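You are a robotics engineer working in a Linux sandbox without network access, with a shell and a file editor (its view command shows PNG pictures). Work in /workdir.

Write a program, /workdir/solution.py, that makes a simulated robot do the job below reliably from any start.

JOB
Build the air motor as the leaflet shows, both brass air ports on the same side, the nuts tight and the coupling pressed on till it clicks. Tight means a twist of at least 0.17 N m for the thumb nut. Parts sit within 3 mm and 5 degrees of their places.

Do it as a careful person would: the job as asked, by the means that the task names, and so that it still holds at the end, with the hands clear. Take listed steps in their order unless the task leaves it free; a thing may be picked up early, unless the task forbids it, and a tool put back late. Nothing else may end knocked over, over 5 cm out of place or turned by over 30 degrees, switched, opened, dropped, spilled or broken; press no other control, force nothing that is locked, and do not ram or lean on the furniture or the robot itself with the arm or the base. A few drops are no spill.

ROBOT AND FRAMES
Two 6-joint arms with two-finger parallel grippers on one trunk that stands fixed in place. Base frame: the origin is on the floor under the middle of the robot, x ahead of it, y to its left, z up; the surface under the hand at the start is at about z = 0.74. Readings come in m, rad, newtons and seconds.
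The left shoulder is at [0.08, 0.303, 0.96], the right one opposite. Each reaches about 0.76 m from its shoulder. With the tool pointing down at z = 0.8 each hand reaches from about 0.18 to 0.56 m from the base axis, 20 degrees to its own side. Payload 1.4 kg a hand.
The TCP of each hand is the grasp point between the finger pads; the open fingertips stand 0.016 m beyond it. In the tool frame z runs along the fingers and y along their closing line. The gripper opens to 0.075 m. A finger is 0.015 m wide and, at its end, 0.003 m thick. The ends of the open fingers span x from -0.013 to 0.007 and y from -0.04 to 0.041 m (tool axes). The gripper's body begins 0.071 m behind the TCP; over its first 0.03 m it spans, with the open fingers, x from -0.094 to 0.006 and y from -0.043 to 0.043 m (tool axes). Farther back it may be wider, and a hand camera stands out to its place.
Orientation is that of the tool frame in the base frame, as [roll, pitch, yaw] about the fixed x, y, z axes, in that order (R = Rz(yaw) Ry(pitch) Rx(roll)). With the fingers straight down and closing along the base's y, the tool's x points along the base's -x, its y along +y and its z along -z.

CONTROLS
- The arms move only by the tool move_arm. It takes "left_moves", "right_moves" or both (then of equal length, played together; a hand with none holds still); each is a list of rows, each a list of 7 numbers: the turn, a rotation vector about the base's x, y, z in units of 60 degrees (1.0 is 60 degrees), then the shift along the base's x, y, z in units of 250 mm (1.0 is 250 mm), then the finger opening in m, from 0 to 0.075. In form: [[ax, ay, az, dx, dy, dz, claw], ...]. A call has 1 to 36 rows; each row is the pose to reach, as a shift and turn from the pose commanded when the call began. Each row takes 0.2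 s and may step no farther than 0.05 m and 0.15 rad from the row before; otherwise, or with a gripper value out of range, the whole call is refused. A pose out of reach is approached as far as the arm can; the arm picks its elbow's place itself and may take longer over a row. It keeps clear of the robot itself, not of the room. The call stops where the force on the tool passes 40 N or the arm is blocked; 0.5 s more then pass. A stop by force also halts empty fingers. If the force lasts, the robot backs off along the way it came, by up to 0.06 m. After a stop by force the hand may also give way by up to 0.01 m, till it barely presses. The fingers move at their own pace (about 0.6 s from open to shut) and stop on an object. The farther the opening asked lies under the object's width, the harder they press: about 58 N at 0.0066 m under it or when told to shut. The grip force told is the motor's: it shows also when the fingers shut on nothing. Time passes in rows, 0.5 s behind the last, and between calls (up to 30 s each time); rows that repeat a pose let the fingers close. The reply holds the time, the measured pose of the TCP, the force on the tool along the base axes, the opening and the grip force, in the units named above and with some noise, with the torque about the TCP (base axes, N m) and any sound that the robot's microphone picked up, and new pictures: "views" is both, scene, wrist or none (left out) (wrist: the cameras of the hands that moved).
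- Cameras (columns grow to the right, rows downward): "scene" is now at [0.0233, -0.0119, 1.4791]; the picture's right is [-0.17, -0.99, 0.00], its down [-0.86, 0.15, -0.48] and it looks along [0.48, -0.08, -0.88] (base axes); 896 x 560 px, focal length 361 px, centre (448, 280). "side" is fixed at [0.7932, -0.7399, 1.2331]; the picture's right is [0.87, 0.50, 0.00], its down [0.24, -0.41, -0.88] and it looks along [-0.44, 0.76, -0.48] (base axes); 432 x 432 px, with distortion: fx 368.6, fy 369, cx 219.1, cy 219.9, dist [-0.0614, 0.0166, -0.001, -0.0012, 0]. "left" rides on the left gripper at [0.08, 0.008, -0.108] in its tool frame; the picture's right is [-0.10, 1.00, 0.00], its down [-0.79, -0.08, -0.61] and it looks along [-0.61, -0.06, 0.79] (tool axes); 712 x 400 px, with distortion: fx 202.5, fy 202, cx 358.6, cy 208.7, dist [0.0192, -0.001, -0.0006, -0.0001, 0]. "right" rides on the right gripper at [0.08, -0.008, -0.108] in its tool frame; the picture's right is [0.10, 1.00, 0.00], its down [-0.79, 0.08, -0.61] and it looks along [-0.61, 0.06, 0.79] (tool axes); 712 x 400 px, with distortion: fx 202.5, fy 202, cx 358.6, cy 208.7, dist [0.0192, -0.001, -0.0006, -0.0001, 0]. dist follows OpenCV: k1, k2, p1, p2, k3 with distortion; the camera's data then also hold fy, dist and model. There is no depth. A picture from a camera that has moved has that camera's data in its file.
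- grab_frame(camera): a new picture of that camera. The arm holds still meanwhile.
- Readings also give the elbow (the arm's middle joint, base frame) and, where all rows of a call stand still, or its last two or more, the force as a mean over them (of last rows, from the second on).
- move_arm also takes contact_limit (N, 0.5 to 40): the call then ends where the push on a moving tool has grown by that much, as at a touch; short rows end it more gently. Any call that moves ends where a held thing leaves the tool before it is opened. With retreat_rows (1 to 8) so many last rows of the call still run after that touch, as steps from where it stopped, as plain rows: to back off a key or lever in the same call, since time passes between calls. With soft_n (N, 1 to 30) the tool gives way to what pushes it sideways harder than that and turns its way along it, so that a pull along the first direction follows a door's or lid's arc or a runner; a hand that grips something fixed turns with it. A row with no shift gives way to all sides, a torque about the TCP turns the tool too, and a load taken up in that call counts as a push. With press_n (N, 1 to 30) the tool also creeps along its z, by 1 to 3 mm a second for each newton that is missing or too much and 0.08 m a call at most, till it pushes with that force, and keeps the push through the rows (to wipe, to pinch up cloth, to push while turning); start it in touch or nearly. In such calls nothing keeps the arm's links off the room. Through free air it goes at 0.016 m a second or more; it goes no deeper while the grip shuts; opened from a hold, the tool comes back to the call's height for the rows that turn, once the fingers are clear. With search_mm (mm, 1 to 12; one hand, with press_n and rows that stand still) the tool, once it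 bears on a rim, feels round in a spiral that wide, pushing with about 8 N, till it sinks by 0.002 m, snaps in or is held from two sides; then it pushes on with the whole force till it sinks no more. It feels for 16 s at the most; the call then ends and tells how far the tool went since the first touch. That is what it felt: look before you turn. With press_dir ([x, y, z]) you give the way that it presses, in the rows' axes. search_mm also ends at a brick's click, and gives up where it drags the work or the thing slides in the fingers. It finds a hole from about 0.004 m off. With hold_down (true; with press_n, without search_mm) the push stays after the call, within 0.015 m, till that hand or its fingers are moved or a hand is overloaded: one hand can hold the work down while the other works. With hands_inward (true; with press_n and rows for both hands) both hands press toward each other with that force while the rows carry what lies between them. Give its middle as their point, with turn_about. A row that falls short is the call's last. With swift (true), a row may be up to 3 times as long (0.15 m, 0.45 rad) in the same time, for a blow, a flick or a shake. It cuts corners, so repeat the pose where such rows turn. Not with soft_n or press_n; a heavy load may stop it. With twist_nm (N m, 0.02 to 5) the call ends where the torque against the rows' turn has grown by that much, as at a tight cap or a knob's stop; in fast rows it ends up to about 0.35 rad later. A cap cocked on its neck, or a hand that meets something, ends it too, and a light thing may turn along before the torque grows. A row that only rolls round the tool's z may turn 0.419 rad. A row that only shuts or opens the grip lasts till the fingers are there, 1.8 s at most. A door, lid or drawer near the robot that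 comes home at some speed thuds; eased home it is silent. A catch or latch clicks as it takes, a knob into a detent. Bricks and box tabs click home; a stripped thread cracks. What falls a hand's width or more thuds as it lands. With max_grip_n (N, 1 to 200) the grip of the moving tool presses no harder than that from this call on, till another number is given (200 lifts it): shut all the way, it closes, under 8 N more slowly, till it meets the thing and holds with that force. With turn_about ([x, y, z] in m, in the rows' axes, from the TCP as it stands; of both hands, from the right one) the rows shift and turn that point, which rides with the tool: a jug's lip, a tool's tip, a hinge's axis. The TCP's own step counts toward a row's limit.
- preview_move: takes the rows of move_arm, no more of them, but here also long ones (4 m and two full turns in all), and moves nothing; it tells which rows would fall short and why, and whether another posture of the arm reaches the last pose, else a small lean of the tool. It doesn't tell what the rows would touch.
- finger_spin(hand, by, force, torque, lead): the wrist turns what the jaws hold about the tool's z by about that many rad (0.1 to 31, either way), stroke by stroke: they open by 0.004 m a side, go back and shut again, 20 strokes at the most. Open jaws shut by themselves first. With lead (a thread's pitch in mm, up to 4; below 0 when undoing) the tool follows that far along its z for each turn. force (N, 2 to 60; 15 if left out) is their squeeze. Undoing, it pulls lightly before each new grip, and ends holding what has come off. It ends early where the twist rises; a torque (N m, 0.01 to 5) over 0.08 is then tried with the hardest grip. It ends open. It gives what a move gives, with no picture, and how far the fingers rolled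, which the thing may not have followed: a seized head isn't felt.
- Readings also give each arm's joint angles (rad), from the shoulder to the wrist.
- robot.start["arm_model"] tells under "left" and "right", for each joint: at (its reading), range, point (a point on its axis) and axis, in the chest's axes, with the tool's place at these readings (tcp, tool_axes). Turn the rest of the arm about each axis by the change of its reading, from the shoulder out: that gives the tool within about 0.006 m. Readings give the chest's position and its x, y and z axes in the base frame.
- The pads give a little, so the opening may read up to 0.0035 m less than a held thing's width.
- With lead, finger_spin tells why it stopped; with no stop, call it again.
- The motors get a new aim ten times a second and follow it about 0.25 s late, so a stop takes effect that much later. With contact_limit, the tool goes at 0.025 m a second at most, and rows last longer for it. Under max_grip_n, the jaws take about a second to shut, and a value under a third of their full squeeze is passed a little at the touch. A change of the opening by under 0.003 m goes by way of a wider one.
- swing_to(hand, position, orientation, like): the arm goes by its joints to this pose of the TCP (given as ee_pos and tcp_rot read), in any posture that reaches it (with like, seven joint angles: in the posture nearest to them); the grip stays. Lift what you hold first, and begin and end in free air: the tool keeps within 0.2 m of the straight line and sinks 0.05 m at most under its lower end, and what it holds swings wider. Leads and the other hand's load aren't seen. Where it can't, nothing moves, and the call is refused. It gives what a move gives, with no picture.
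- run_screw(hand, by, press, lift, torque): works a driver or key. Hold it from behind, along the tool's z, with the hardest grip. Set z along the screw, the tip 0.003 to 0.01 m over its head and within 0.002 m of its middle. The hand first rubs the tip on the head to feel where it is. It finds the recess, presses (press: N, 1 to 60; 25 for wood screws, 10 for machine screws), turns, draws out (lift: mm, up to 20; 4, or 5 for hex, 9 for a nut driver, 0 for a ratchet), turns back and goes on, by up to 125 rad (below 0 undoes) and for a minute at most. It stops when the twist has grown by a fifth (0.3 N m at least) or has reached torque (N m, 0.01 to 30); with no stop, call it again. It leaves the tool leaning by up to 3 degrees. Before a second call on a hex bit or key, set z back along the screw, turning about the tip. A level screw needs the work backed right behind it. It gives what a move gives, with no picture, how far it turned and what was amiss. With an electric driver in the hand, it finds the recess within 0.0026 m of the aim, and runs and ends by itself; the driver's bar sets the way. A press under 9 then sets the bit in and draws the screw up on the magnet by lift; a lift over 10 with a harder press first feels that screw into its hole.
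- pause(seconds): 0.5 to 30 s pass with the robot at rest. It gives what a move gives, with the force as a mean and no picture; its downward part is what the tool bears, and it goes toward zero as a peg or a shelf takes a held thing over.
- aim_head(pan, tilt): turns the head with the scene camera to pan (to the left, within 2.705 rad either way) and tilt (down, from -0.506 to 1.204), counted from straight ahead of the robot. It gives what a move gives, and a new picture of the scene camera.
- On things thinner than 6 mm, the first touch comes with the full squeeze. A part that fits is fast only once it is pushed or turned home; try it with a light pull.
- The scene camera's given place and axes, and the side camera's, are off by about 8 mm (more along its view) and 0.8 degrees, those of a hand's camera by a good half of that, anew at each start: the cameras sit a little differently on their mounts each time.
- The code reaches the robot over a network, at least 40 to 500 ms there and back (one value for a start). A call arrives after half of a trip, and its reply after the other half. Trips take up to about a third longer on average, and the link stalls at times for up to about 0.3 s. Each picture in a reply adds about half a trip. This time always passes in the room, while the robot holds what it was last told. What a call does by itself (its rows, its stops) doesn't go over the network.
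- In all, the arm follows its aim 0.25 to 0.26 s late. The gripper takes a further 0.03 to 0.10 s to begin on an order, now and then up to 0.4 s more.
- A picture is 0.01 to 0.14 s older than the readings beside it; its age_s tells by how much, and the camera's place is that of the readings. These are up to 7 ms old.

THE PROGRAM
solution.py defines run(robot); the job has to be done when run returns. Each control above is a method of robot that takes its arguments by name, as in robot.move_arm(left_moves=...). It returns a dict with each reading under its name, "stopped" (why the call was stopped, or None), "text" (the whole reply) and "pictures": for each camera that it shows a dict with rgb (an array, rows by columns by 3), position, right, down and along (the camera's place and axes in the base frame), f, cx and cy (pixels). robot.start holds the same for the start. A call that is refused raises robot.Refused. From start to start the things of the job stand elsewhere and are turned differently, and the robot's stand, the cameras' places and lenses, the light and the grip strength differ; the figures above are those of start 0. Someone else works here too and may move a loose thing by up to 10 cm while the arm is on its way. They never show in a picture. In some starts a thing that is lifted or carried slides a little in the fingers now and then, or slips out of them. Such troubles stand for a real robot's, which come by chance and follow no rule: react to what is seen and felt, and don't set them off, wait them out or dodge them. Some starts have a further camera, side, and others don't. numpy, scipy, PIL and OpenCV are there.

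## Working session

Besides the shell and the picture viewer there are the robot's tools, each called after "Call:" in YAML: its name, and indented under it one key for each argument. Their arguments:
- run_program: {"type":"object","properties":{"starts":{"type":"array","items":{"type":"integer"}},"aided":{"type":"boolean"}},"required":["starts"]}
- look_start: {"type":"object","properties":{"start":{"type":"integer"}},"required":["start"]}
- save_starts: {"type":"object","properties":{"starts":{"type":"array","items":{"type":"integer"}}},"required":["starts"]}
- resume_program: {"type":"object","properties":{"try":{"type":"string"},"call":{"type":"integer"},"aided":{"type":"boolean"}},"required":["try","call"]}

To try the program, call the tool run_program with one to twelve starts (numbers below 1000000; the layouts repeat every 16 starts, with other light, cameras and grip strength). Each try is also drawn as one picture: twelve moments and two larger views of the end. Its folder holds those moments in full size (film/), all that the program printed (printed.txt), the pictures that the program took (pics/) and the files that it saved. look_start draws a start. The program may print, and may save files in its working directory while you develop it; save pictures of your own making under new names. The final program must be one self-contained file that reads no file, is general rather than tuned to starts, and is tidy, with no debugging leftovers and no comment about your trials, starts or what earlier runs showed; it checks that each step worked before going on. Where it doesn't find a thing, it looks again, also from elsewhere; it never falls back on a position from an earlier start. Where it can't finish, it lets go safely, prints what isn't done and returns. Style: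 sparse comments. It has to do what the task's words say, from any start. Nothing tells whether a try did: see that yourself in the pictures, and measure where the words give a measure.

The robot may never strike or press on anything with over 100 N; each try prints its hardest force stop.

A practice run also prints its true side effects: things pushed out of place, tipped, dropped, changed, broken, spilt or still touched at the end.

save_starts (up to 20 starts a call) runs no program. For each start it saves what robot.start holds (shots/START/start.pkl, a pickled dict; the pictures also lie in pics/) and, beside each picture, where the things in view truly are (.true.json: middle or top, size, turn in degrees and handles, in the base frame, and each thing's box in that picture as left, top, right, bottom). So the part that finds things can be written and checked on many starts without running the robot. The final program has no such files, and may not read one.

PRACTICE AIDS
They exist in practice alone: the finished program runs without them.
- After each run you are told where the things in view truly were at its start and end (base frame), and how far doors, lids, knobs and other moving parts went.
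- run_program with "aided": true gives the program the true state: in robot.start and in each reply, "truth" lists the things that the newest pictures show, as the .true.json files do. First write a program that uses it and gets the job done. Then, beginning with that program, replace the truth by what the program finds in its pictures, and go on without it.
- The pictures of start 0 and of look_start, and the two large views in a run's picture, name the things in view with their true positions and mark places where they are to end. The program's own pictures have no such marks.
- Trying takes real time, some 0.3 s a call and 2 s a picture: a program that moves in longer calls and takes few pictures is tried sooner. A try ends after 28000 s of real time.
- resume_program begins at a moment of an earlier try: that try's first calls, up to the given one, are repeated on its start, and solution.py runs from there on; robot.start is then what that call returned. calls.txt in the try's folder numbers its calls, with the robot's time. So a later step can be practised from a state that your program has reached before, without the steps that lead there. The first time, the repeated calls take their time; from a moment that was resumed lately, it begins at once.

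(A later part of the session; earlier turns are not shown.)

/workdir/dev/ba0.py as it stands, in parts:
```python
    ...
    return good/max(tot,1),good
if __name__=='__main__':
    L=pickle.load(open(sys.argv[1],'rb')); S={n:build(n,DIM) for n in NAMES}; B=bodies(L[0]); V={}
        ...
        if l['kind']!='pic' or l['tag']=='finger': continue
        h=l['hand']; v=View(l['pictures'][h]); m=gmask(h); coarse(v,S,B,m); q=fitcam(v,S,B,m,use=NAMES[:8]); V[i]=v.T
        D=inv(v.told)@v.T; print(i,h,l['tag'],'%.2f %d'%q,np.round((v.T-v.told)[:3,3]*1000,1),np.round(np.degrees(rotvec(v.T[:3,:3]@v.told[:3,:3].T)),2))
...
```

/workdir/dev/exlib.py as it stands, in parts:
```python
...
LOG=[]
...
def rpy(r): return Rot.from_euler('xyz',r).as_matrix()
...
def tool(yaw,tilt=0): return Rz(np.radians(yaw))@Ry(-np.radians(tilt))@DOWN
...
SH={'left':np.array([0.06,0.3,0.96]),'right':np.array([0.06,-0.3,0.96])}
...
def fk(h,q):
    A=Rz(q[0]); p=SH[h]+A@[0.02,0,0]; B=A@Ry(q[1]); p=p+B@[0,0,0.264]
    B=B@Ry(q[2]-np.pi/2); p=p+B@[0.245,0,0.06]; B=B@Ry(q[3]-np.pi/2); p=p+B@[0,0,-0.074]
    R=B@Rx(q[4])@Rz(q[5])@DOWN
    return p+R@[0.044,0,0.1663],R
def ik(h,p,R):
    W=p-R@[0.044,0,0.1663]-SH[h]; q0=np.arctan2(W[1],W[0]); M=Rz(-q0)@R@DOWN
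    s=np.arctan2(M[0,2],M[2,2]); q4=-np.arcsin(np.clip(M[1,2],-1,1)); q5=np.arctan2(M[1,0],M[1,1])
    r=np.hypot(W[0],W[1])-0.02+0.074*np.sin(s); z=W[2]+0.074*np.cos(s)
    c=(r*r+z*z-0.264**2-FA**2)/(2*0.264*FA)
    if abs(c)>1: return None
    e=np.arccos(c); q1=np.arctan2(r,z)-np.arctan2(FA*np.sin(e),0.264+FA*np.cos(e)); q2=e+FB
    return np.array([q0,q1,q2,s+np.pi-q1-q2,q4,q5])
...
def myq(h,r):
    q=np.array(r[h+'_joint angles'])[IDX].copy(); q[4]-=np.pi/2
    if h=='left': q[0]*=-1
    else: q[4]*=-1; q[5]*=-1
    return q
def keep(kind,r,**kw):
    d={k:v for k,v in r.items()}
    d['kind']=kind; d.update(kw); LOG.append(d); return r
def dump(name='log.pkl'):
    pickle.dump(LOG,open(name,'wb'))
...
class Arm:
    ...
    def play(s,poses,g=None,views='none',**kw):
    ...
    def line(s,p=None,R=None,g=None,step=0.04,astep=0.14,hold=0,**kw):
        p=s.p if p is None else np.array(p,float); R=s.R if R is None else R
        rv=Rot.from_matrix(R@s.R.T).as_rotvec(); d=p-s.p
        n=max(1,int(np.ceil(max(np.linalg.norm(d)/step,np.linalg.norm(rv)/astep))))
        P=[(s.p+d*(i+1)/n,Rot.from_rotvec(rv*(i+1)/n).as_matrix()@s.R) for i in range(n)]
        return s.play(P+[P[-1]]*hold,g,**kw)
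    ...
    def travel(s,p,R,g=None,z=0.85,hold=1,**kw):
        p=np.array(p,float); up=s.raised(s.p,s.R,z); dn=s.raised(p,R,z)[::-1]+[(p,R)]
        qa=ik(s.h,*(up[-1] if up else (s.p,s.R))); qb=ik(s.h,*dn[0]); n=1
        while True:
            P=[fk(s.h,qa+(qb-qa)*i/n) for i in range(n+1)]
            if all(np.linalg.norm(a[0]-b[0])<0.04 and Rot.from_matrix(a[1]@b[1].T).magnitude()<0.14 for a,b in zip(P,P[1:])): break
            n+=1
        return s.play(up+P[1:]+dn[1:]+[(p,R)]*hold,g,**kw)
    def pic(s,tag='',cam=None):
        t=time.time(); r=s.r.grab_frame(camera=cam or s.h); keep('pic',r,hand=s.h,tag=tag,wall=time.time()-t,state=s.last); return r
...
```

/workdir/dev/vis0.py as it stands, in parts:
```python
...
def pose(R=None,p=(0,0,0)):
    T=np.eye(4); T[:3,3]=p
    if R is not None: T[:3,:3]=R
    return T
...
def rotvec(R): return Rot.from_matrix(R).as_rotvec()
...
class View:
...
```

View /workdir/w/a.png

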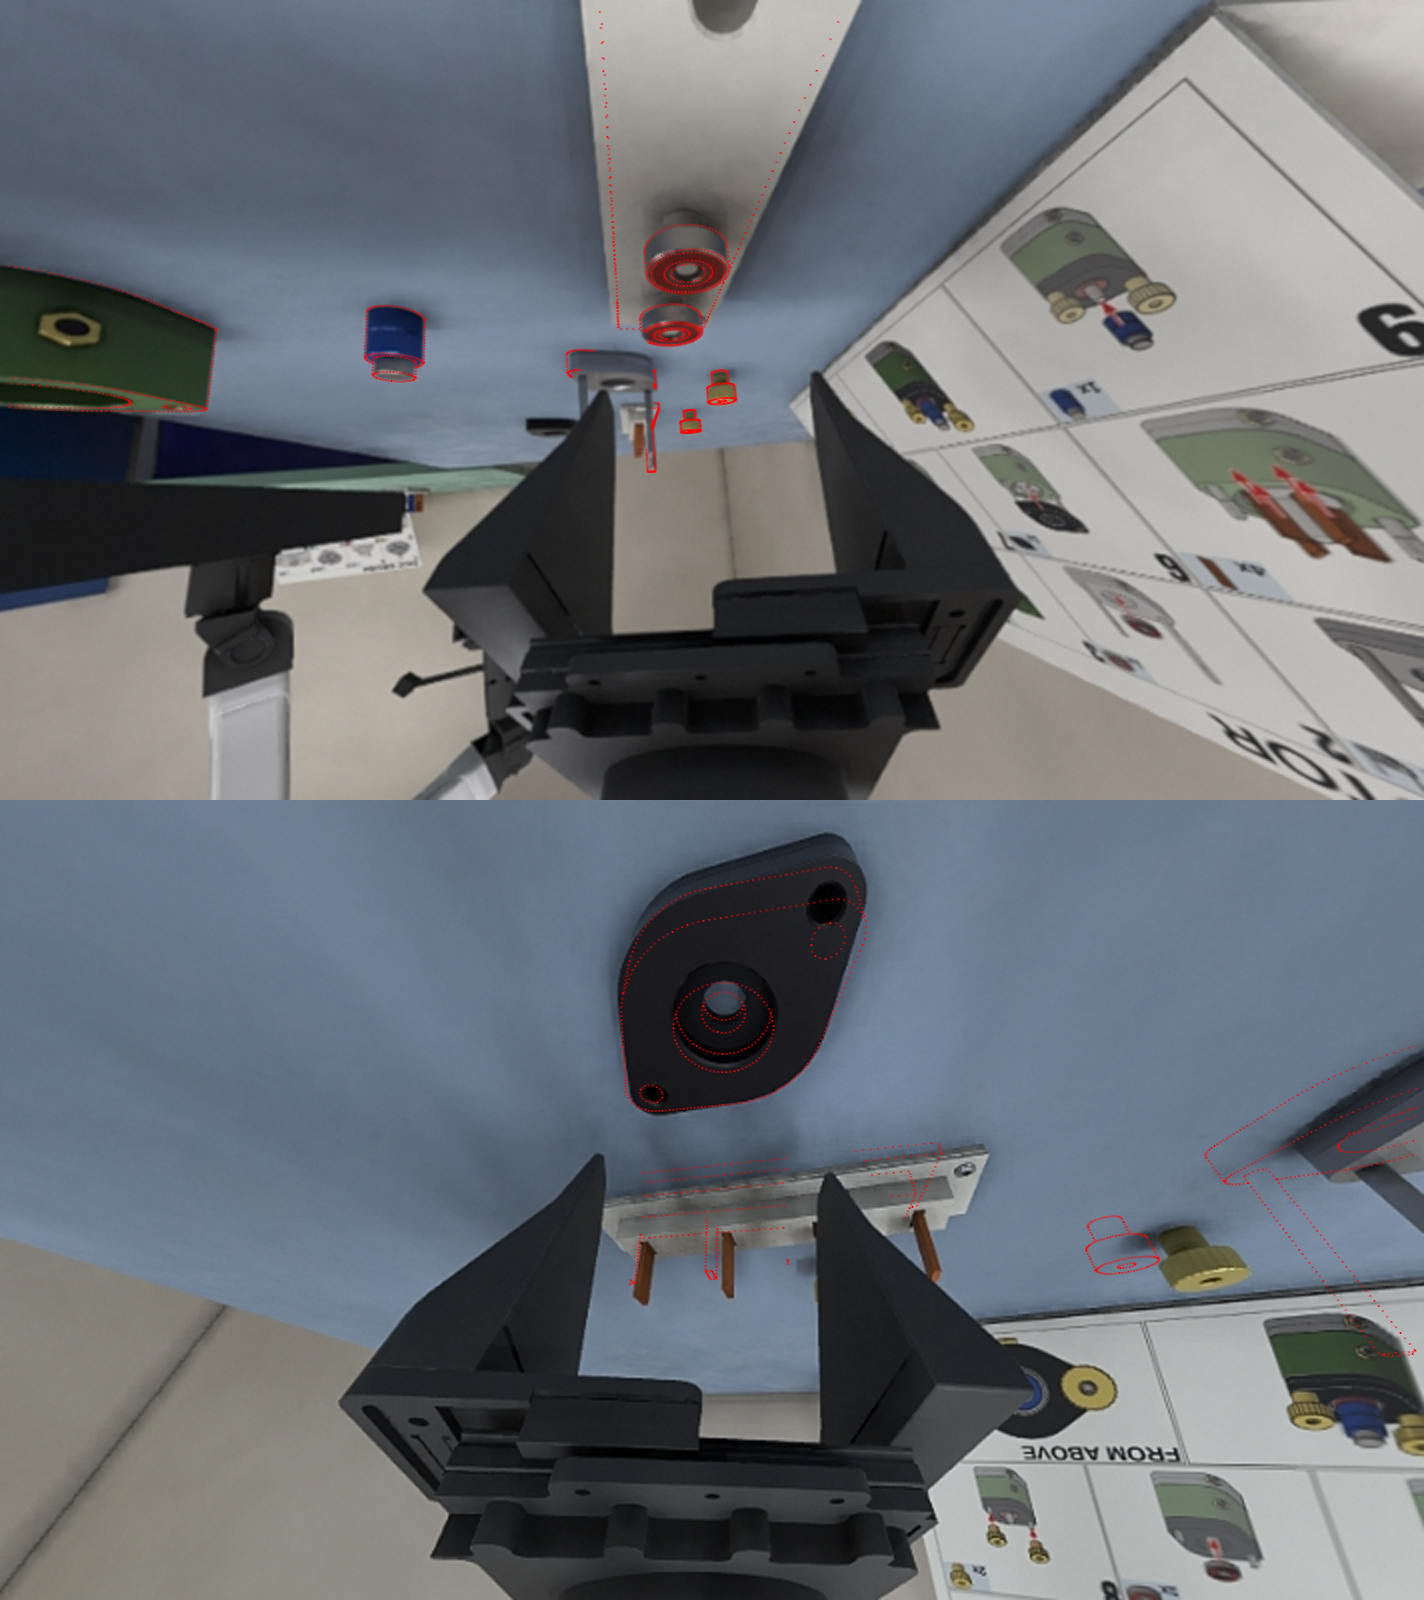

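```bash
cd /workdir; cat > dev/col0.py <<'EOF'
import cv2,numpy as np,pickle
def tones(rgb):
    l=np.log(cv2.GaussianBlur(rgb.astype(np.float32),(0,0),0.6)+10)
    a,b,y=l[...,0]-l[...,1],l[...,2]-l[...,1],l[...,1]
    m=(b-a>0.15)&(b-a<0.75)&(y>np.log(55))&(b>0)&(a<-0.03)
    H,ea,eb=np.histogram2d(a[m],b[m],bins=(30,30),range=((-0.5,0.1),(-0.1,0.5)))
    i,j=np.unravel_index(cv2.GaussianBlur(H,(0,0),1.5).argmax(),H.shape)
    m&=(abs(a-ea[i]-0.01)<0.06)&(abs(b-eb[j]-0.01)<0.06)
    r=[np.median(x[m]) for x in(a,b,y)]
    return a-r[0],b-r[1],y-r[2],r
if __name__=='__main__':
    import json
    for s in range(16):
        d=pickle.load(open(f'shots/{s}/start.pkl','rb')); out=''
        for c in('scene','left','right'):
            a,b,y,r=tones(d['pictures'][c]['rgb']); out+=' %s %5.2f %5.2f %3d |'%(c[0],r[0],r[1],np.exp(r[2]))
        print(s,out)
    F={}
    for s in range(16):
        d=pickle.load(open(f'shots/{s}/start.pkl','rb'))
        for c in('scene','left','right'):
            a,b,y,r=tones(d['pictures'][c]['rgb'])
            for t in json.load(open(f'shots/{s}/pics/000_{c}.true.json'))['things']:
                if 'box' in t:
                    x0,y0,x1,y1=t['box']; F.setdefault(t['name'],[]).append(np.stack([z[max(y0,0):y1,max(x0,0):x1].ravel() for z in(a,b,y)],1))
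    tiles=[]
    for n,l in F.items():
        P=np.vstack(l); row=[]
        for k in (1,2):
            H=np.histogram2d(-P[:,k],P[:,0],bins=(200,200),range=((-1,1.5) if k==1 else (-1,2),(-1,1.5)))[0]
            im=np.clip(np.log1p(H)*50,0,255).astype(np.uint8); im=cv2.applyColorMap(im,cv2.COLORMAP_INFERNO)
            im[:,::40]=np.maximum(im[:,::40],60); 
            for v in np.arange(-1,2,0.5): 
                yy=int((v+1)/(2.5 if k==1 else 3)*200)
                if yy<200: im[yy]=np.maximum(im[yy],60)
            row.append(cv2.resize(im,(260,260)))
        im=np.hstack(row); cv2.putText(im,n,(4,14),0,0.5,(255,255,255)); tiles.append(im)
    cv2.imwrite('w/a.png',np.vstack([np.hstack(tiles[i:i+3]) for i in range(0,9,3)]))
EOF
python3 dev/col0.py
```

```text
0  s -0.06  0.14 151 | l -0.05  0.14 155 | r -0.14  0.17 142 |
1  s -0.07  0.12 148 | l -0.05  0.11 147 | r -0.05  0.12 134 |
2  s -0.10  0.14 130 | l -0.09  0.11 128 | r -0.11  0.13 126 |
3  s -0.06  0.09 123 | l -0.05  0.13 110 | r -0.05  0.14  99 |
4  s -0.09  0.15 123 | l -0.07  0.16 126 | r -0.06  0.15 131 |
5  s -0.04  0.12 133 | l -0.04  0.11 131 | r -0.03  0.12  92 |
6  s -0.04  0.12 118 | l -0.04  0.12 131 | r -0.04  0.11 143 |
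7  s -0.09  0.11 100 | l -0.08  0.07 122 | r -0.08  0.08 129 |
8  s -0.10  0.16 143 | l -0.08  0.14 161 | r -0.07  0.12 179 |
9  s -0.08  0.08 144 | l -0.06  0.09 136 | r -0.06  0.09 156 |
10  s -0.04  0.11 120 | l -0.06  0.10 136 | r -0.08  0.12 134 |
11  s -0.06  0.13  73 | l -0.09  0.09 151 | r -0.06  0.10 135 |
12  s -0.14  0.14 158 | l -0.10  0.13 146 | r -0.13  0.14 139 |
13  s -0.06  0.10 133 | l -0.06  0.10 134 | r -0.06  0.10 148 |
14  s -0.05  0.27  65 | l -0.06  0.36  64 | r -0.05  0.14 116 |
15  s -0.04  0.11 128 | l -0.07  0.10 162 | r -0.08  0.10 142 |
```

View /workdir/w/a.png

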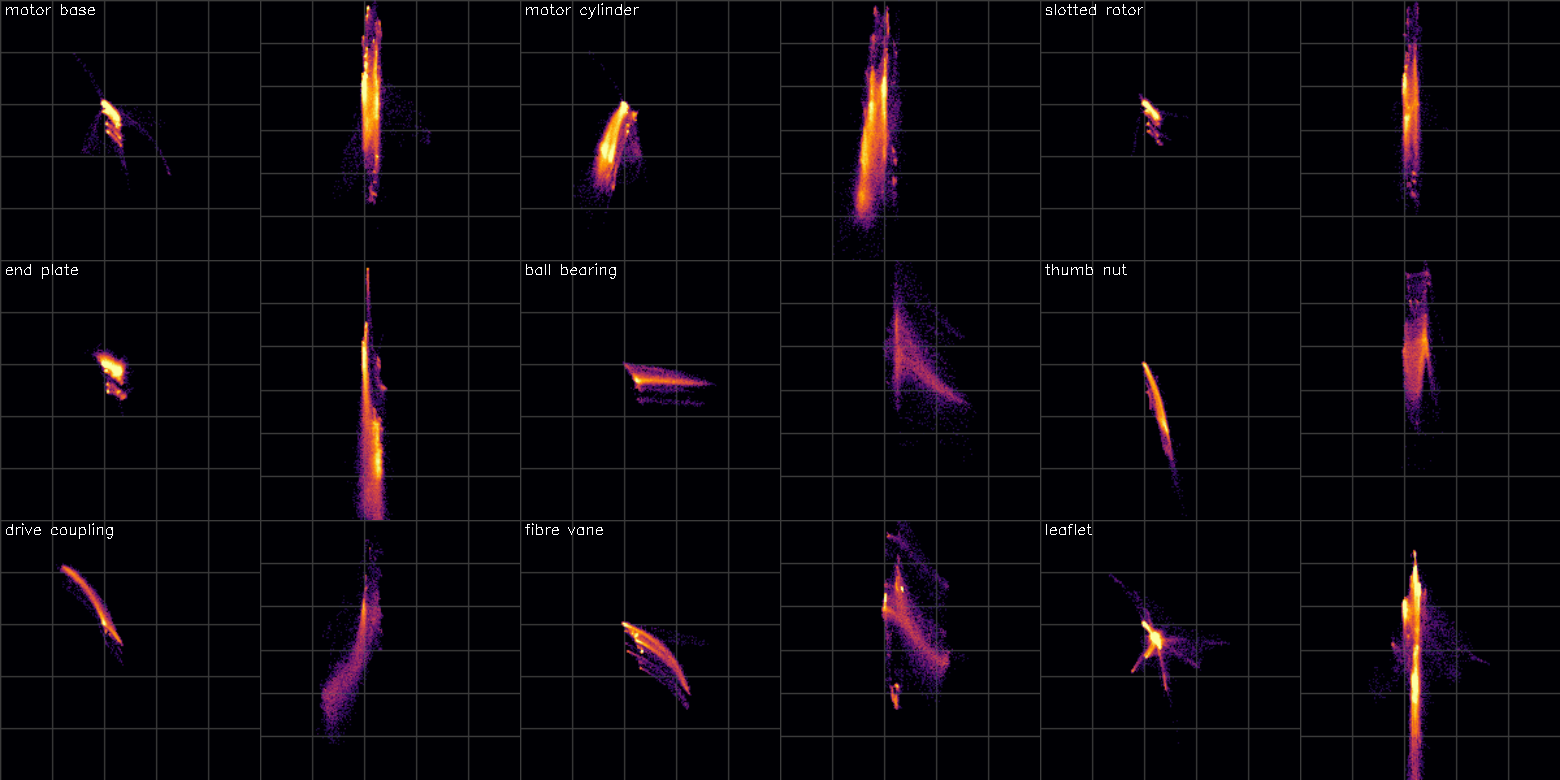

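```bash
cd /workdir; cat > dev/ex3.py <<'EOF'
def run(robot):
    keep('start',robot.start)
    L=Arm(robot,'left'); R=Arm(robot,'right'); L.quiet=R.quiet=True
    L.travel([0.25,0.45,0.95],tool(0))
    R.travel([0.33,-0.08,0.86],tool(20),z=0.83)
    L.travel([0.30,0.2,0.88],tool(0),z=0.83)
    for yaw in (0,45,100,140,-45,-70):
        R.travel([0.33,-0.03,0.84],tool(yaw),z=0.82,g=0.04)
        L.travel([0.37,0.14,0.83],tool(-10,15),z=0.81,g=0.0); L.pic('other'); R.pic('other'); print(len(LOG)-2,'other',yaw)
    R.travel([0.25,-0.45,0.95],tool(0),g=0.075)
    L.travel([0.34,0.14,0.86],tool(-30),g=0.075,z=0.83)
    for g in (0.075,0.05,0.025,0.0):
        L.line(g=g,hold=3); L.pic('finger')
    L.line(g=0.075,hold=3)
    L.quiet=False
    q0=ik('left',L.p,L.R); print(q0)
    for j in range(6):
        for sg in (1,-1):
            d=np.zeros(6); d[j]=0.06*sg
            L.play([fk('left',q0+d)]*2+[fk('left',q0+d/2),fk('left',q0),fk('left',q0)]); print('   joint',j,sg,np.degrees(ik('left',np.array(L.last['left_ee_pos']),rpy(L.last['left_tcp_rot']))-q0)); L.pic('lash')
    p=L.p.copy()
    for ax in range(3):
        for d in (0.5,1,1.5,2,1.5,1,0.5,0,-1,-2,0):
            L.line(p+np.eye(3)[ax]*d/1000)
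    for k in range(3): L.line(p,hold=4)
    dump()
EOF
cat dev/exlib.py dev/ex3.py > solution.py
```

```text
(no output)
```

Call:
run_program:
  starts: [12]
  aided: true

```text
start 12: the program ran to its end; ended at 106 s after 98 calls; force stops 0; side effects: none; picture: runs/004_start12/film.png
truly, at the start (base frame, m): motor base middle [0.499, 0.009, 0.781], turned -44.0 degrees; motor cylinder middle [0.289, 0.104, 0.76], turned 127.0 degrees; slotted rotor middle [0.39, 0.257, 0.779], turned -169.0 degrees; end plate middle [0.421, -0.207, 0.747], turned -56.0 degrees; ball bearing middle [0.525, 0.195, 0.77], turned -90.0 degrees; ball bearing middle [0.525, 0.146, 0.77], turned -91.0 degrees; fibre vane middle [0.52, -0.15, 0.765], turned 0.0 degrees; fibre vane middle [0.52, -0.19, 0.765], turned 0.0 degrees; fibre vane middle [0.52, -0.23, 0.765], turned 0.0 degrees; fibre vane middle [0.52, -0.27, 0.765], turned 0.0 degrees; thumb nut middle [0.587, -0.023, 0.753], turned 18.0 degrees; thumb nut middle [0.584, -0.184, 0.753], turned -39.0 degrees; drive coupling middle [0.397, 0.091, 0.756], turned 20.0 degrees
truly, at the end (base frame, m): motor base middle [0.499, 0.009, 0.781], turned -44.0 degrees; motor cylinder middle [0.289, 0.104, 0.76], turned 127.0 degrees; slotted rotor middle [0.39, 0.257, 0.779], turned -169.0 degrees; end plate middle [0.421, -0.207, 0.747], turned -56.0 degrees; ball bearing middle [0.525, 0.195, 0.77], turned -90.0 degrees; ball bearing middle [0.525, 0.146, 0.77], turned -91.0 degrees; fibre vane middle [0.52, -0.15, 0.765], turned 0.0 degrees; fibre vane middle [0.52, -0.19, 0.765], turned 0.0 degrees; fibre vane middle [0.52, -0.23, 0.765], turned 0.0 degrees; fibre vane middle [0.52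, -0.27, 0.765], turned 0.0 degrees; thumb nut middle [0.587, -0.023, 0.753], turned 18.0 degrees; thumb nut middle [0.584, -0.184, 0.753], turned -39.0 degrees; drive coupling middle [0.397, 0.091, 0.756], turned 20.0 degrees; leaflet middle [0.768, 0.068, 0.873], turned -81.0 degrees
5.0 l cmd [0.34  0.142 0.86 ] err mm [-0.2 -1.2 -0.2] deg [0.2 0.1 0.1] F [0.8, -1.9, 0.4] gap 0.0748 None []
  85.8 l cmd [0.34   0.1415 0.86  ] err mm [-0.2 -0.7 -0.2] deg [0.2 0.1 0.1] F [0.6, -0.3, 0.6] gap 0.0748 None []
  86.7 l cmd [0.34  0.141 0.86 ] err mm [-0.2 -0.2 -0.2] deg [0.2 0.1 0.1] F [0.6, -0.4, 0.1] gap 0.0748 None []
  87.6 l cmd [0.34   0.1405 0.86  ] err mm [-0.8 -0.8 -0.4] deg [ 0.2  0.2 -0.1] F [-4.0, 3.1, -2.2] gap 0.0748 None []
  88.5 l cmd [0.34 0.14 0.86] err mm [-0.4  0.4 -0.2] deg [0.2 0.1 0. ] F [-1.4, 0.3, -0.1] gap 0.0748 None []
  89.3 l cmd [0.34  0.139 0.86 ] err mm [-0.2  0.7  0. ] deg [0.1 0.1 0.1] F [-3.7, 1.2, -1.1] gap 0.0748 None []
  90.2 l cmd [0.34  0.138 0.86 ] err mm [0.2 0.3 0.4] deg [ 0.1 -0.   0. ] F [-1.3, 1.3, -0.3] gap 0.0748 None []
  91.1 l cmd [0.34 0.14 0.86] err mm [ 0.4 -0.9  0.4] deg [ 0.1 -0.   0.1] F [0.0, 0.2, -0.5] gap 0.0748 None []
  92.0 l cmd [0.34   0.14   0.8605] err mm [ 0.4 -0.9 -0.1] deg [ 0.1 -0.   0.1] F [0.6, -0.3, 0.3] gap 0.0748 None []
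  92.9 l cmd [0.34  0.14  0.861] err mm [ 0.3 -0.1 -0.4] deg [0.2 0.1 0.2] F [-0.5, 0.1, 0.1] gap 0.0748 None []
  93.8 l cmd [0.34   0.14   0.8615] err mm [ 0.3 -0.3 -1. ] deg [0.1 0.  0.2] F [0.6, 0.3, -0.8] gap 0.0748 None []
  94.7 l cmd [0.34  0.14  0.862] err mm [-0.6 -0.2 -1. ] deg [0.2 0.2 0.1] F [-1.4, 0.5, -1.6] gap 0.0748 None []
  95.5 l cmd [0.34   0.14   0.8615] err mm [-0.4 -0.  -0.7] deg [0.2 0.2 0.2] F [0.2, 0.0, 0.6] gap 0.0748 None []
  96.4 l cmd [0.34  0.14  0.861] err mm [ 0.1  0.1 -0.3] deg [0.2 0.1 0.2] F [-0.8, -0.2, -0.3] gap 0.0748 None []
  97.3 l cmd [0.34   0.14   0.8605] err mm [-0.1 -0.2  0.2] deg [0.2 0.1 0.1] F [1.2, -1.7, 0.4] gap 0.0748 None []
  98.2 l cmd [0.34 0.14 0.86] err mm [-0.4  0.2  0. ] deg [0.2 0.1 0.2] F [-2.7, 1.4, 0.5] gap 0.0748 None []
  99.0 l cmd [0.34  0.14  0.859] err mm [-0.1 -0.   0.9] deg [0.1 0.  0.2] F [0.4, 0.4, 0.4] gap 0.0748 None []
  99.9 l cmd [0.34  0.14  0.858] err mm [ 0.6 -0.4  1.8] deg [ 0.1 -0.1  0.2] F [-0.7, -0.6, 0.7] gap 0.0748 None []
 100.8 l cmd [0.34 0.14 0.86] err mm [-0.4 -0.3  0.2] deg [0.2 0.1 0.1] F [0.6, -0.8, 0.1] gap 0.0748 None []
 102.5 l cmd [0.34 0.14 0.86] err mm [-0.2 -0.3  0.1] deg [0.2 0.1 0.1] F [-0.7, 0.2, -1.6] gap 0.0748 None []
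 104.1 l cmd [0.34 0.14 0.86] err mm [-0.2 -0.3  0.1] deg [0.2 0.1 0.1] F [-0.5, 0.2, 0.3] gap 0.0748 None []
 105.8 l cmd [0.34 0.14 0.86] err mm [-0.2 -0.3  0.1] deg [0.2 0.1 0.1] F [-0.2, 0.0, -0.5] gap 0.0748 None []
```

```bash
cd /workdir; cut -c1-150 runs/004_start12/printed.txt | head -48; python3 -c "
import pickle,cv2,numpy as np
L=pickle.load(open('runs/004_start12/log.pkl','rb'))
ims=[l['pictures']['left']['rgb'][::-1,::-1,::-1] for l in L if l.get('tag')=='other' and 'left' in l['pictures']]
ims=[(255*(i/255.)**0.6).astype(np.uint8) for i in ims]
cv2.imwrite('w/a.png',np.vstack([np.hstack(ims[i:i+2]) for i in (0,2,4)]))
"
```

```text
6 other 0
10 other 45
14 other 100
18 other 140
22 other -45
26 other -70
[-0.5197  0.4465  1.7628  0.9324 -0.     -0.0039]
  49.7 l cmd [0.34 0.14 0.86] err mm [0.5 0.2 0.5] deg [-0.2 -0.2  0.1] F [-0.7, 1.2, 0.3] gap 0.0748 None []
   joint 0 1 [ 0.1216 -0.2336  0.1711 -0.2235 -0.0924 -0.0066]
  51.6 l cmd [0.34 0.14 0.86] err mm [-0.1 -0.6  0.5] deg [-0.  0.  0.] F [-0.9, 0.4, 0.0] gap 0.0748 None []
   joint 0 -1 [-0.0737  0.0004 -0.1238  0.1235 -0.034   0.074 ]
  53.6 l cmd [0.34 0.14 0.86] err mm [-1.2 -0.2 -1.9] deg [0.1 0.3 0. ] F [0.8, 0.4, -0.2] gap 0.0748 None []
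   joint 1 1 [-0.0794  0.2325  0.1769 -0.1227 -0.0905  0.0797]
  55.5 l cmd [0.34 0.14 0.86] err mm [ 0.2 -1.1  1.2] deg [-0.3 -0.4 -0.1] F [1.1, 0.8, 0.3] gap 0.0748 None []
   joint 1 -1 [-0.1049 -0.4222  0.2368 -0.3299 -0.0934 -0.0093]
  57.5 l cmd [0.34 0.14 0.86] err mm [-1.3  0.6 -0.9] deg [0.1 0.2 0.1] F [-1.2, 0.5, -0.6] gap 0.0748 None []
   joint 2 1 [ 0.0047 -0.0017  0.2685 -0.0375 -0.0229  0.1103]
  59.5 l cmd [0.34 0.14 0.86] err mm [ 0.1  0.9 -0.3] deg [ 0.  -0.   0.1] F [-4.7, 2.1, -1.2] gap 0.0748 None []
   joint 2 -1 [ 0.1263 -0.0466  0.1434 -0.0969  0.0233 -0.0687]
  61.4 l cmd [0.34 0.14 0.86] err mm [-0.2 -0.   0. ] deg [0.  0.2 0. ] F [0.6, -0.7, -0.2] gap 0.0748 None []
   joint 3 1 [ 0.0256  0.1211 -0.1478  0.199  -0.0905 -0.0252]
  63.4 l cmd [0.34 0.14 0.86] err mm [ 0.1 -0.5 -0.9] deg [-0.  0.  0.] F [1.8, -1.0, -0.3] gap 0.0748 None []
   joint 3 -1 [-0.0494  0.1433  0.0082 -0.1514 -0.0233  0.0498]
  65.3 l cmd [0.34 0.14 0.86] err mm [-0.2  0.7 -0.6] deg [ 0.   0.2 -0.1] F [0.9, -0.5, 0.0] gap 0.0748 None []
   joint 4 1 [ 0.1067  0.1024  0.028   0.0421 -0.0899 -0.2209]
  67.2 l cmd [0.34 0.14 0.86] err mm [-0.8 -0.1  0. ] deg [0.1 0.2 0.1] F [1.6, 0.2, -0.4] gap 0.0748 None []
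   joint 4 -1 [-0.0775  0.0784 -0.073   0.2238  0.0341  0.1924]
  69.3 l cmd [0.34 0.14 0.86] err mm [-0.3 -0.  -0.3] deg [0.1 0.1 0.4] F [-1.6, 0.4, 0.0] gap 0.0748 None []
   joint 5 1 [-0.0163  0.0771 -0.0192  0.057   0.0909  0.4178]
  71.2 l cmd [0.34 0.14 0.86] err mm [-0.4  0.3  0.1] deg [ 0.2  0.1 -0.1] F [-1.2, 0.2, -0.2] gap 0.0748 None []
   joint 5 -1 [-0.0459  0.0473 -0.0623  0.1864  0.0921 -0.0683]
  72.5 l cmd [0.3405 0.14   0.86  ] err mm [-0.9  0.3  0.1] deg [ 0.2  0.1 -0.1] F [-0.3, 1.0, -0.8] gap 0.0748 None []
  73.4 l cmd [0.341 0.14  0.86 ] err mm [-1.1 -0.2  0.2] deg [ 0.1  0.1 -0.1] F [-2.1, 0.1, 0.7] gap 0.0748 None []
  74.3 l cmd [0.3415 0.14   0.86  ] err mm [-0.5 -0.3  0.8] deg [ 0.1 -0.   0. ] F [-0.9, 1.5, 0.0] gap 0.0748 None []
  75.2 l cmd [0.342 0.14  0.86 ] err mm [-0.9 -0.2  0.3] deg [ 0.1 -0.   0. ] F [-2.5, 0.8, -0.8] gap 0.0748 None []
  76.1 l cmd [0.3415 0.14   0.86  ] err mm [-0.3 -0.2  0.4] deg [ 0.1 -0.   0. ] F [-1.2, 0.7, -0.8] gap 0.0748 None []
  77.0 l cmd [0.341 0.14  0.86 ] err mm [ 0.1 -0.4  0.3] deg [ 0.1 -0.   0. ] F [-0.6, -0.3, 0.6] gap 0.0748 None []
  77.8 l cmd [0.3405 0.14   0.86  ] err mm [ 0.1 -1.2  0.5] deg [ 0.1 -0.  -0.2] F [2.8, -1.1, 0.6] gap 0.0748 None []
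  78.7 l cmd [0.34 0.14 0.86] err mm [ 0.7 -0.5  0.4] deg [ 0.1  0.  -0.1] F [-0.7, -0.5, 1.0] gap 0.0748 None []
  79.6 l cmd [0.339 0.14  0.86 ] err mm [ 1.5 -0.7  0.4] deg [ 0.1  0.  -0.1] F [1.3, -0.5, 0.4] gap 0.0748 None []
  80.5 l cmd [0.338 0.14  0.86 ] err mm [ 0.6  0.5 -0.7] deg [ 0.3  0.3 -0.1] F [1.7, 0.0, 0.4] gap 0.0748 None []
  81.3 l cmd [0.34 0.14 0.86] err mm [-1.1 -0.1 -0.4] deg [0.2 0.2 0. ] F [-3.7, 1.5, 0.1] gap 0.0748 None []
  82.3 l cmd [0.34   0.1405 0.86  ] err mm [-0.6  0.1 -0.1] deg [0.2 0.2 0.1] F [0.0, -0.2, -0.6] gap 0.0748 None []
  83.2 l cmd [0.34  0.141 0.86 ] err mm [-0.6 -0.4 -0.2] deg [0.2 0.2 0.1] F [-1.2, 1.1, -0.7] gap 0.0748 None []
  84.1 l cmd [0.34   0.1415 0.86  ] err mm [-0.5 -1.3 -0.2] deg [0.2 0.1 0. ] F [1.0, 0.3, -0.3] gap 0.0748 None []
  85.0 l cmd [0.34  0.142 0.86 ] err mm [-0.2 -1.2 -0.2] deg [0.2 0.1 0.1] F [0.8, -1.9, 0.4] gap 0.0748 None []
  85.8 l cmd [0.34   0.1415 0.86  ] err mm [-0.2 -0.7 -0.2] deg [0.2 0.1 0.1] F [0.6, -0.3, 0.6] gap 0.0748 None []
  86.7 l cmd [0.34  0.141 0.86 ] err mm [-0.2 -0.2 -0.2] deg [0.2 0.1 0.1] F [0.6, -0.4, 0.1] gap 0.0748 None []
```

View /workdir/w/a.png

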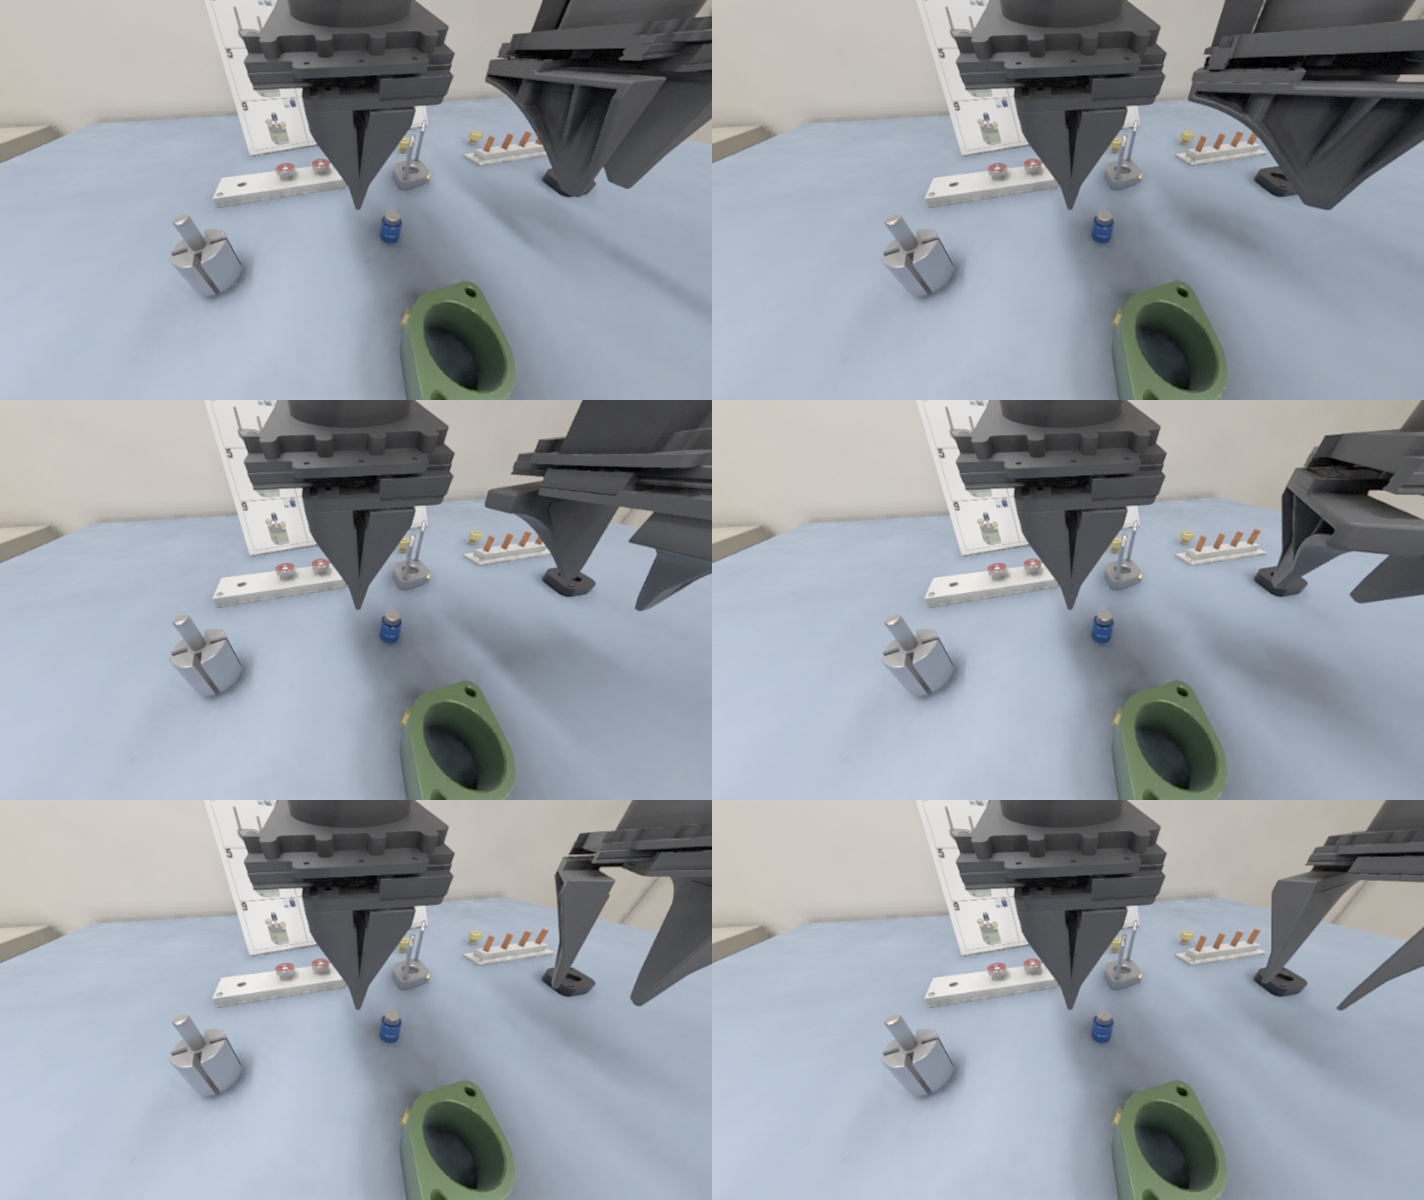

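```bash
cd /workdir; cat > dev/fing0.py <<'EOF'
import sys,pickle
for f in('exlib','vis0'): exec(open(f'/workdir/dev/{f}.py').read())
from scipy.optimize import least_squares
def handeye(st,h):
    T=pose(rpy(st[h+'_tcp_rot']),st[h+'_ee_pos']); return inv(T)@View(st['pictures'][h]).told
st=[pickle.load(open(f'shots/{i}/start.pkl','rb')) for i in range(16)]
HE={}
for h in SH:
    M=np.mean([handeye(s,h) for s in st],0); U,_,V=np.linalg.svd(M[:3,:3]); M[:3,:3]=U@V; HE[h]=M; print(h,M,np.std([handeye(s,h) for s in st],0).max(), rotvec(M[:3,:3]))
def ray(v,uv):
    p=(uv-v.c)/v.f; q=p.copy()
    for _ in range(5): q=q+p-(v.pix(np.c_[q,np.ones(len(q))])-v.c)/v.f
    return np.c_[q,np.ones(len(q))]
if __name__=='__main__':
    L=pickle.load(open('runs/004_start12/log.pkl','rb')); F=[l for l in L if l.get('tag')=='finger']
    ims=[cv2.resize(l['pictures']['left']['rgb'][170:330,200:520,::-1],None,fx=4,fy=4,interpolation=cv2.INTER_CUBIC) for l in (F[0],F[2])]
    cv2.imwrite('w/a.png',(255*(np.vstack(ims)/255.)**0.7).astype(np.uint8))
EOF
python3 dev/fing0.py
```

```text
left [[-0.0979 -0.7866 -0.6097  0.0797]
 [ 0.9952 -0.0774 -0.0599  0.0079]
 [-0.0001 -0.6126  0.7904 -0.1061]
 [ 0.      0.      0.      1.    ]] 0.0018704002654128685 [-0.4969 -0.5481  1.6019]
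right [[ 0.0971 -0.7866 -0.6098  0.08  ]
 [ 0.9953  0.0766  0.0596 -0.0079]
 [-0.0002 -0.6127  0.7903 -0.1071]
 [ 0.      0.      0.      1.    ]] 0.001515438852530859 [-0.5342 -0.4843  1.4157]
```

View /workdir/w/a.png

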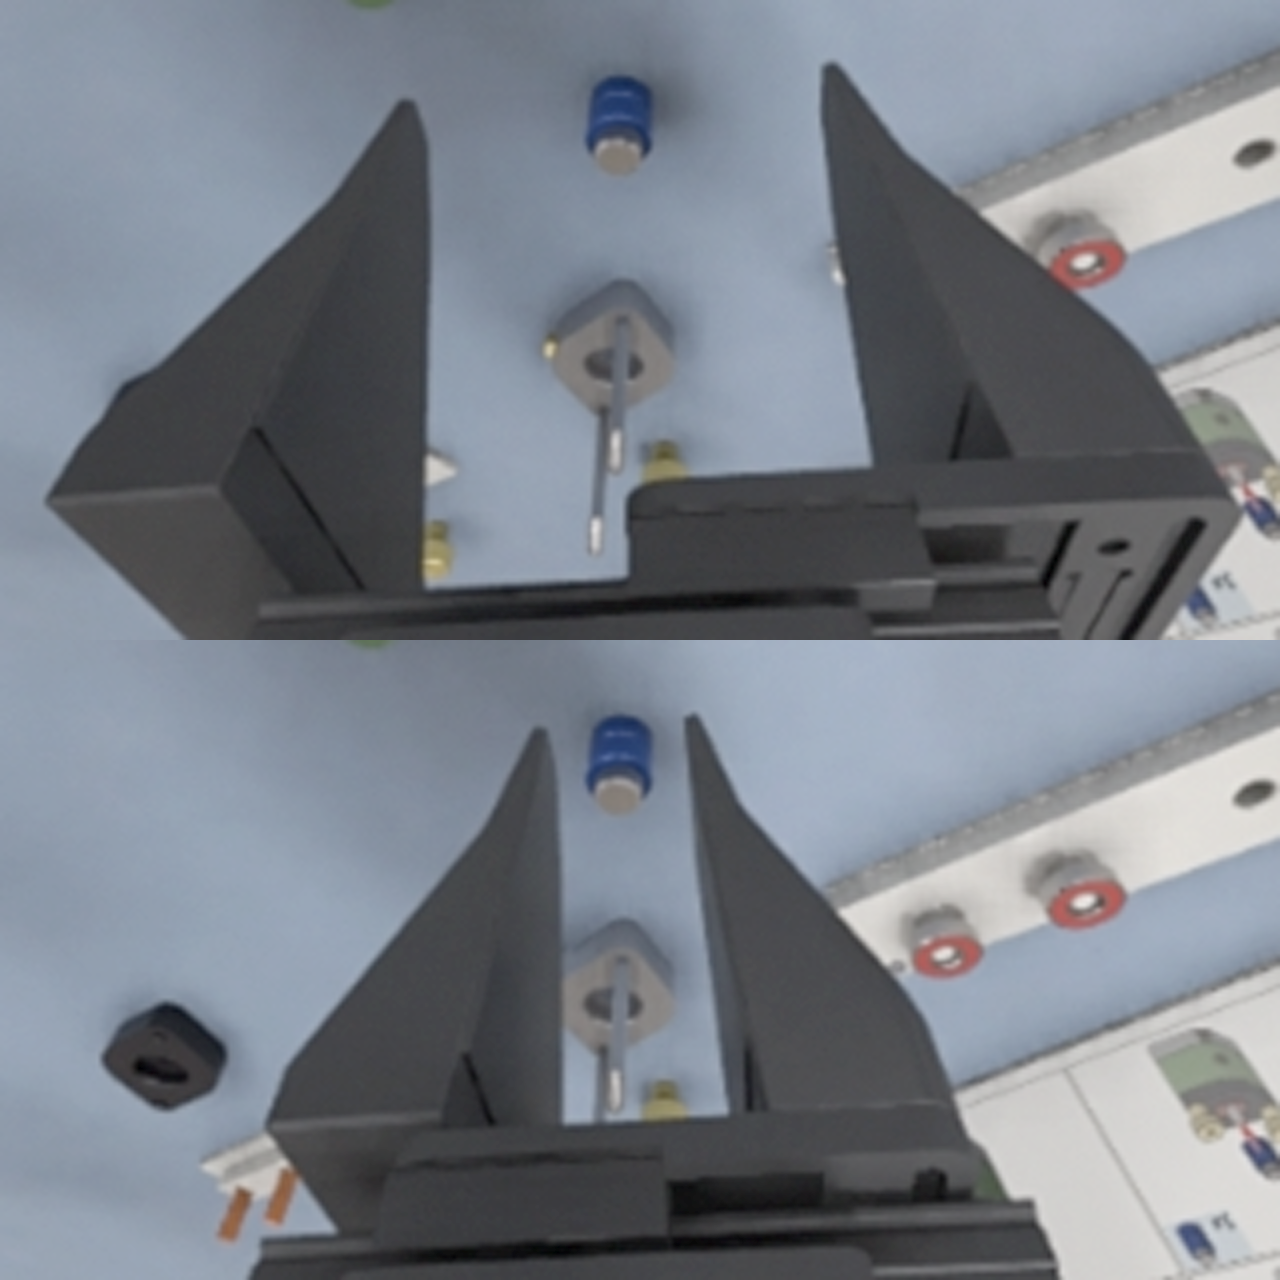

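```bash
cd /workdir; python3 -c "
__name__='x'
exec(open('dev/fing0.py').read())
for i,s in enumerate(st):
    o=''
    for h in SH:
        q=myq(h,s); p,R=fk(h,q); m=s['arm_model'][h]
        o+=' %s %s %s'%(h[0],np.round(handeye(s,h)[:3,3]*1000,1),np.round(R.T@(np.array(s[h+'_ee_pos'])-p)*1000,1))
    print(i,o)
L=pickle.load(open('runs/004_start12/log.pkl','rb'))
for l in L:
    if l.get('tag') in('finger','lash'):
        s=dict(l['state']); s['pictures']=l['pictures']; print(l['tag'],handeye(s,'left')[:3,3]*1000, l['pictures']['left']['age_s'], s['left_finger_gap'])
"
```

```text
left [[-0.0979 -0.7866 -0.6097  0.0797]
 [ 0.9952 -0.0774 -0.0599  0.0079]
 [-0.0001 -0.6126  0.7904 -0.1061]
 [ 0.      0.      0.      1.    ]] 0.0018704002654128685 [-0.4969 -0.5481  1.6019]
right [[ 0.0971 -0.7866 -0.6098  0.08  ]
 [ 0.9953  0.0766  0.0596 -0.0079]
 [-0.0002 -0.6127  0.7903 -0.1071]
 [ 0.      0.      0.      1.    ]] 0.001515438852530859 [-0.5342 -0.4843  1.4157]
0  l [  79.2    7.6 -106.1] [0.3 0.1 0.1] r [  79.9   -7.9 -107.2] [-0.4 -0.2 -0.1]
1  l [  79.4    6.8 -106. ] [ 0.1 -0.3 -0. ] r [  80.    -8.2 -107.6] [-0.1 -0.3  0.1]
2  l [  80.5    8.3 -106. ] [ 0.2 -0.1 -0.2] r [  79.5   -7.3 -107.2] [ 0.2 -0.6  0.1]
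3  l [  80.8    7.7 -106.1] [ 0.4 -0.   0.3] r [  79.9   -7.5 -107.3] [ 0.1  0.1 -0.1]
4  l [  79.7    7.  -106. ] [ 0.1 -0.1 -0.2] r [  80.4   -8.  -107. ] [-0.1  0.2 -0.7]
5  l [  79.5    8.7 -106. ] [-0.  -0.2  0.1] r [  79.7   -7.8 -107.2] [-0.3 -0.3 -0.4]
6  l [  79.4    7.6 -106.4] [-0.5  0.2 -0.2] r [  83.6   -8.1 -104. ] [ 0.1 -0.3  0. ]
7  l [  80.4    8.6 -106.2] [ 0.  -0.3  0.4] r [  79.6   -8.  -107.6] [-0.1  0.1  0.1]
8  l [  79.1    7.  -106.3] [-0.2  0.1  0.2] r [  79.9   -8.5 -107.4] [-0.2  0.2 -0. ]
9  l [  80.7    8.7 -105.5] [ 0.1 -0.1 -0.3] r [  79.8   -7.5 -107.1] [ 0.1  0.1 -0.1]
10  l [  79.1    8.  -106.4] [0.  0.1 0.2] r [  79.6   -8.2 -107.6] [-0.4  0.3  0.2]
11  l [  79.4    7.9 -106.6] [0.  0.1 0.3] r [  79.6   -8.1 -107.3] [-0.1  0.2 -0.1]
12  l [  79.     8.1 -106.2] [0.3 0.1 0.5] r [  79.5   -7.8 -107.4] [-0.2 -0.2  0.1]
13  l [  80.2    7.6 -106.6] [ 0.2 -0.2  0.4] r [  79.7   -7.4 -107.4] [ 0.2 -0.4  0.2]
14  l [  79.6    9.  -105.6] [ 0.   0.2 -0.5] r [  79.2   -7.9 -107.1] [ 0.1  0.2 -0.1]
15  l [  79.8    7.  -106.1] [-0.1  0.3 -0.1] r [  80.2   -7.8 -107.3] [-0.2 -0.2 -0.2]
finger [  79.4166    8.5026 -105.77  ] 0.032 0.0751
finger [  79.5905    8.6149 -105.6531] 0.019 0.0499
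finger [  79.5322    8.608  -105.6529] 0.02 0.025
finger [  79.4352    8.528  -105.7323] 0.041 0.0
lash [  79.4952    8.6279 -106.0127] 0.016 0.0748
lash [  79.4586    8.5642 -105.8051] 0.027 0.0748
lash [  79.3236    9.3045 -106.0197] 0.017 0.0748
lash [  79.7194    8.7629 -105.9358] 0.025 0.0748
lash [  79.2467    8.8681 -106.1875] 0.025 0.0748
lash [  79.3868    8.4396 -105.8966] 0.039 0.0748
lash [  79.5676    8.6944 -106.1758] 0.03 0.0748
lash [  79.5952    8.6204 -105.8035] 0.021 0.0748
lash [  79.5347    8.4495 -106.0755] 0.021 0.0748
lash [  79.4926    8.6014 -105.8778] 0.032 0.0748
lash [  79.3489    8.6931 -105.6278] 0.019 0.0748
lash [  79.4344    8.6144 -106.0486] 0.033 0.0748
```

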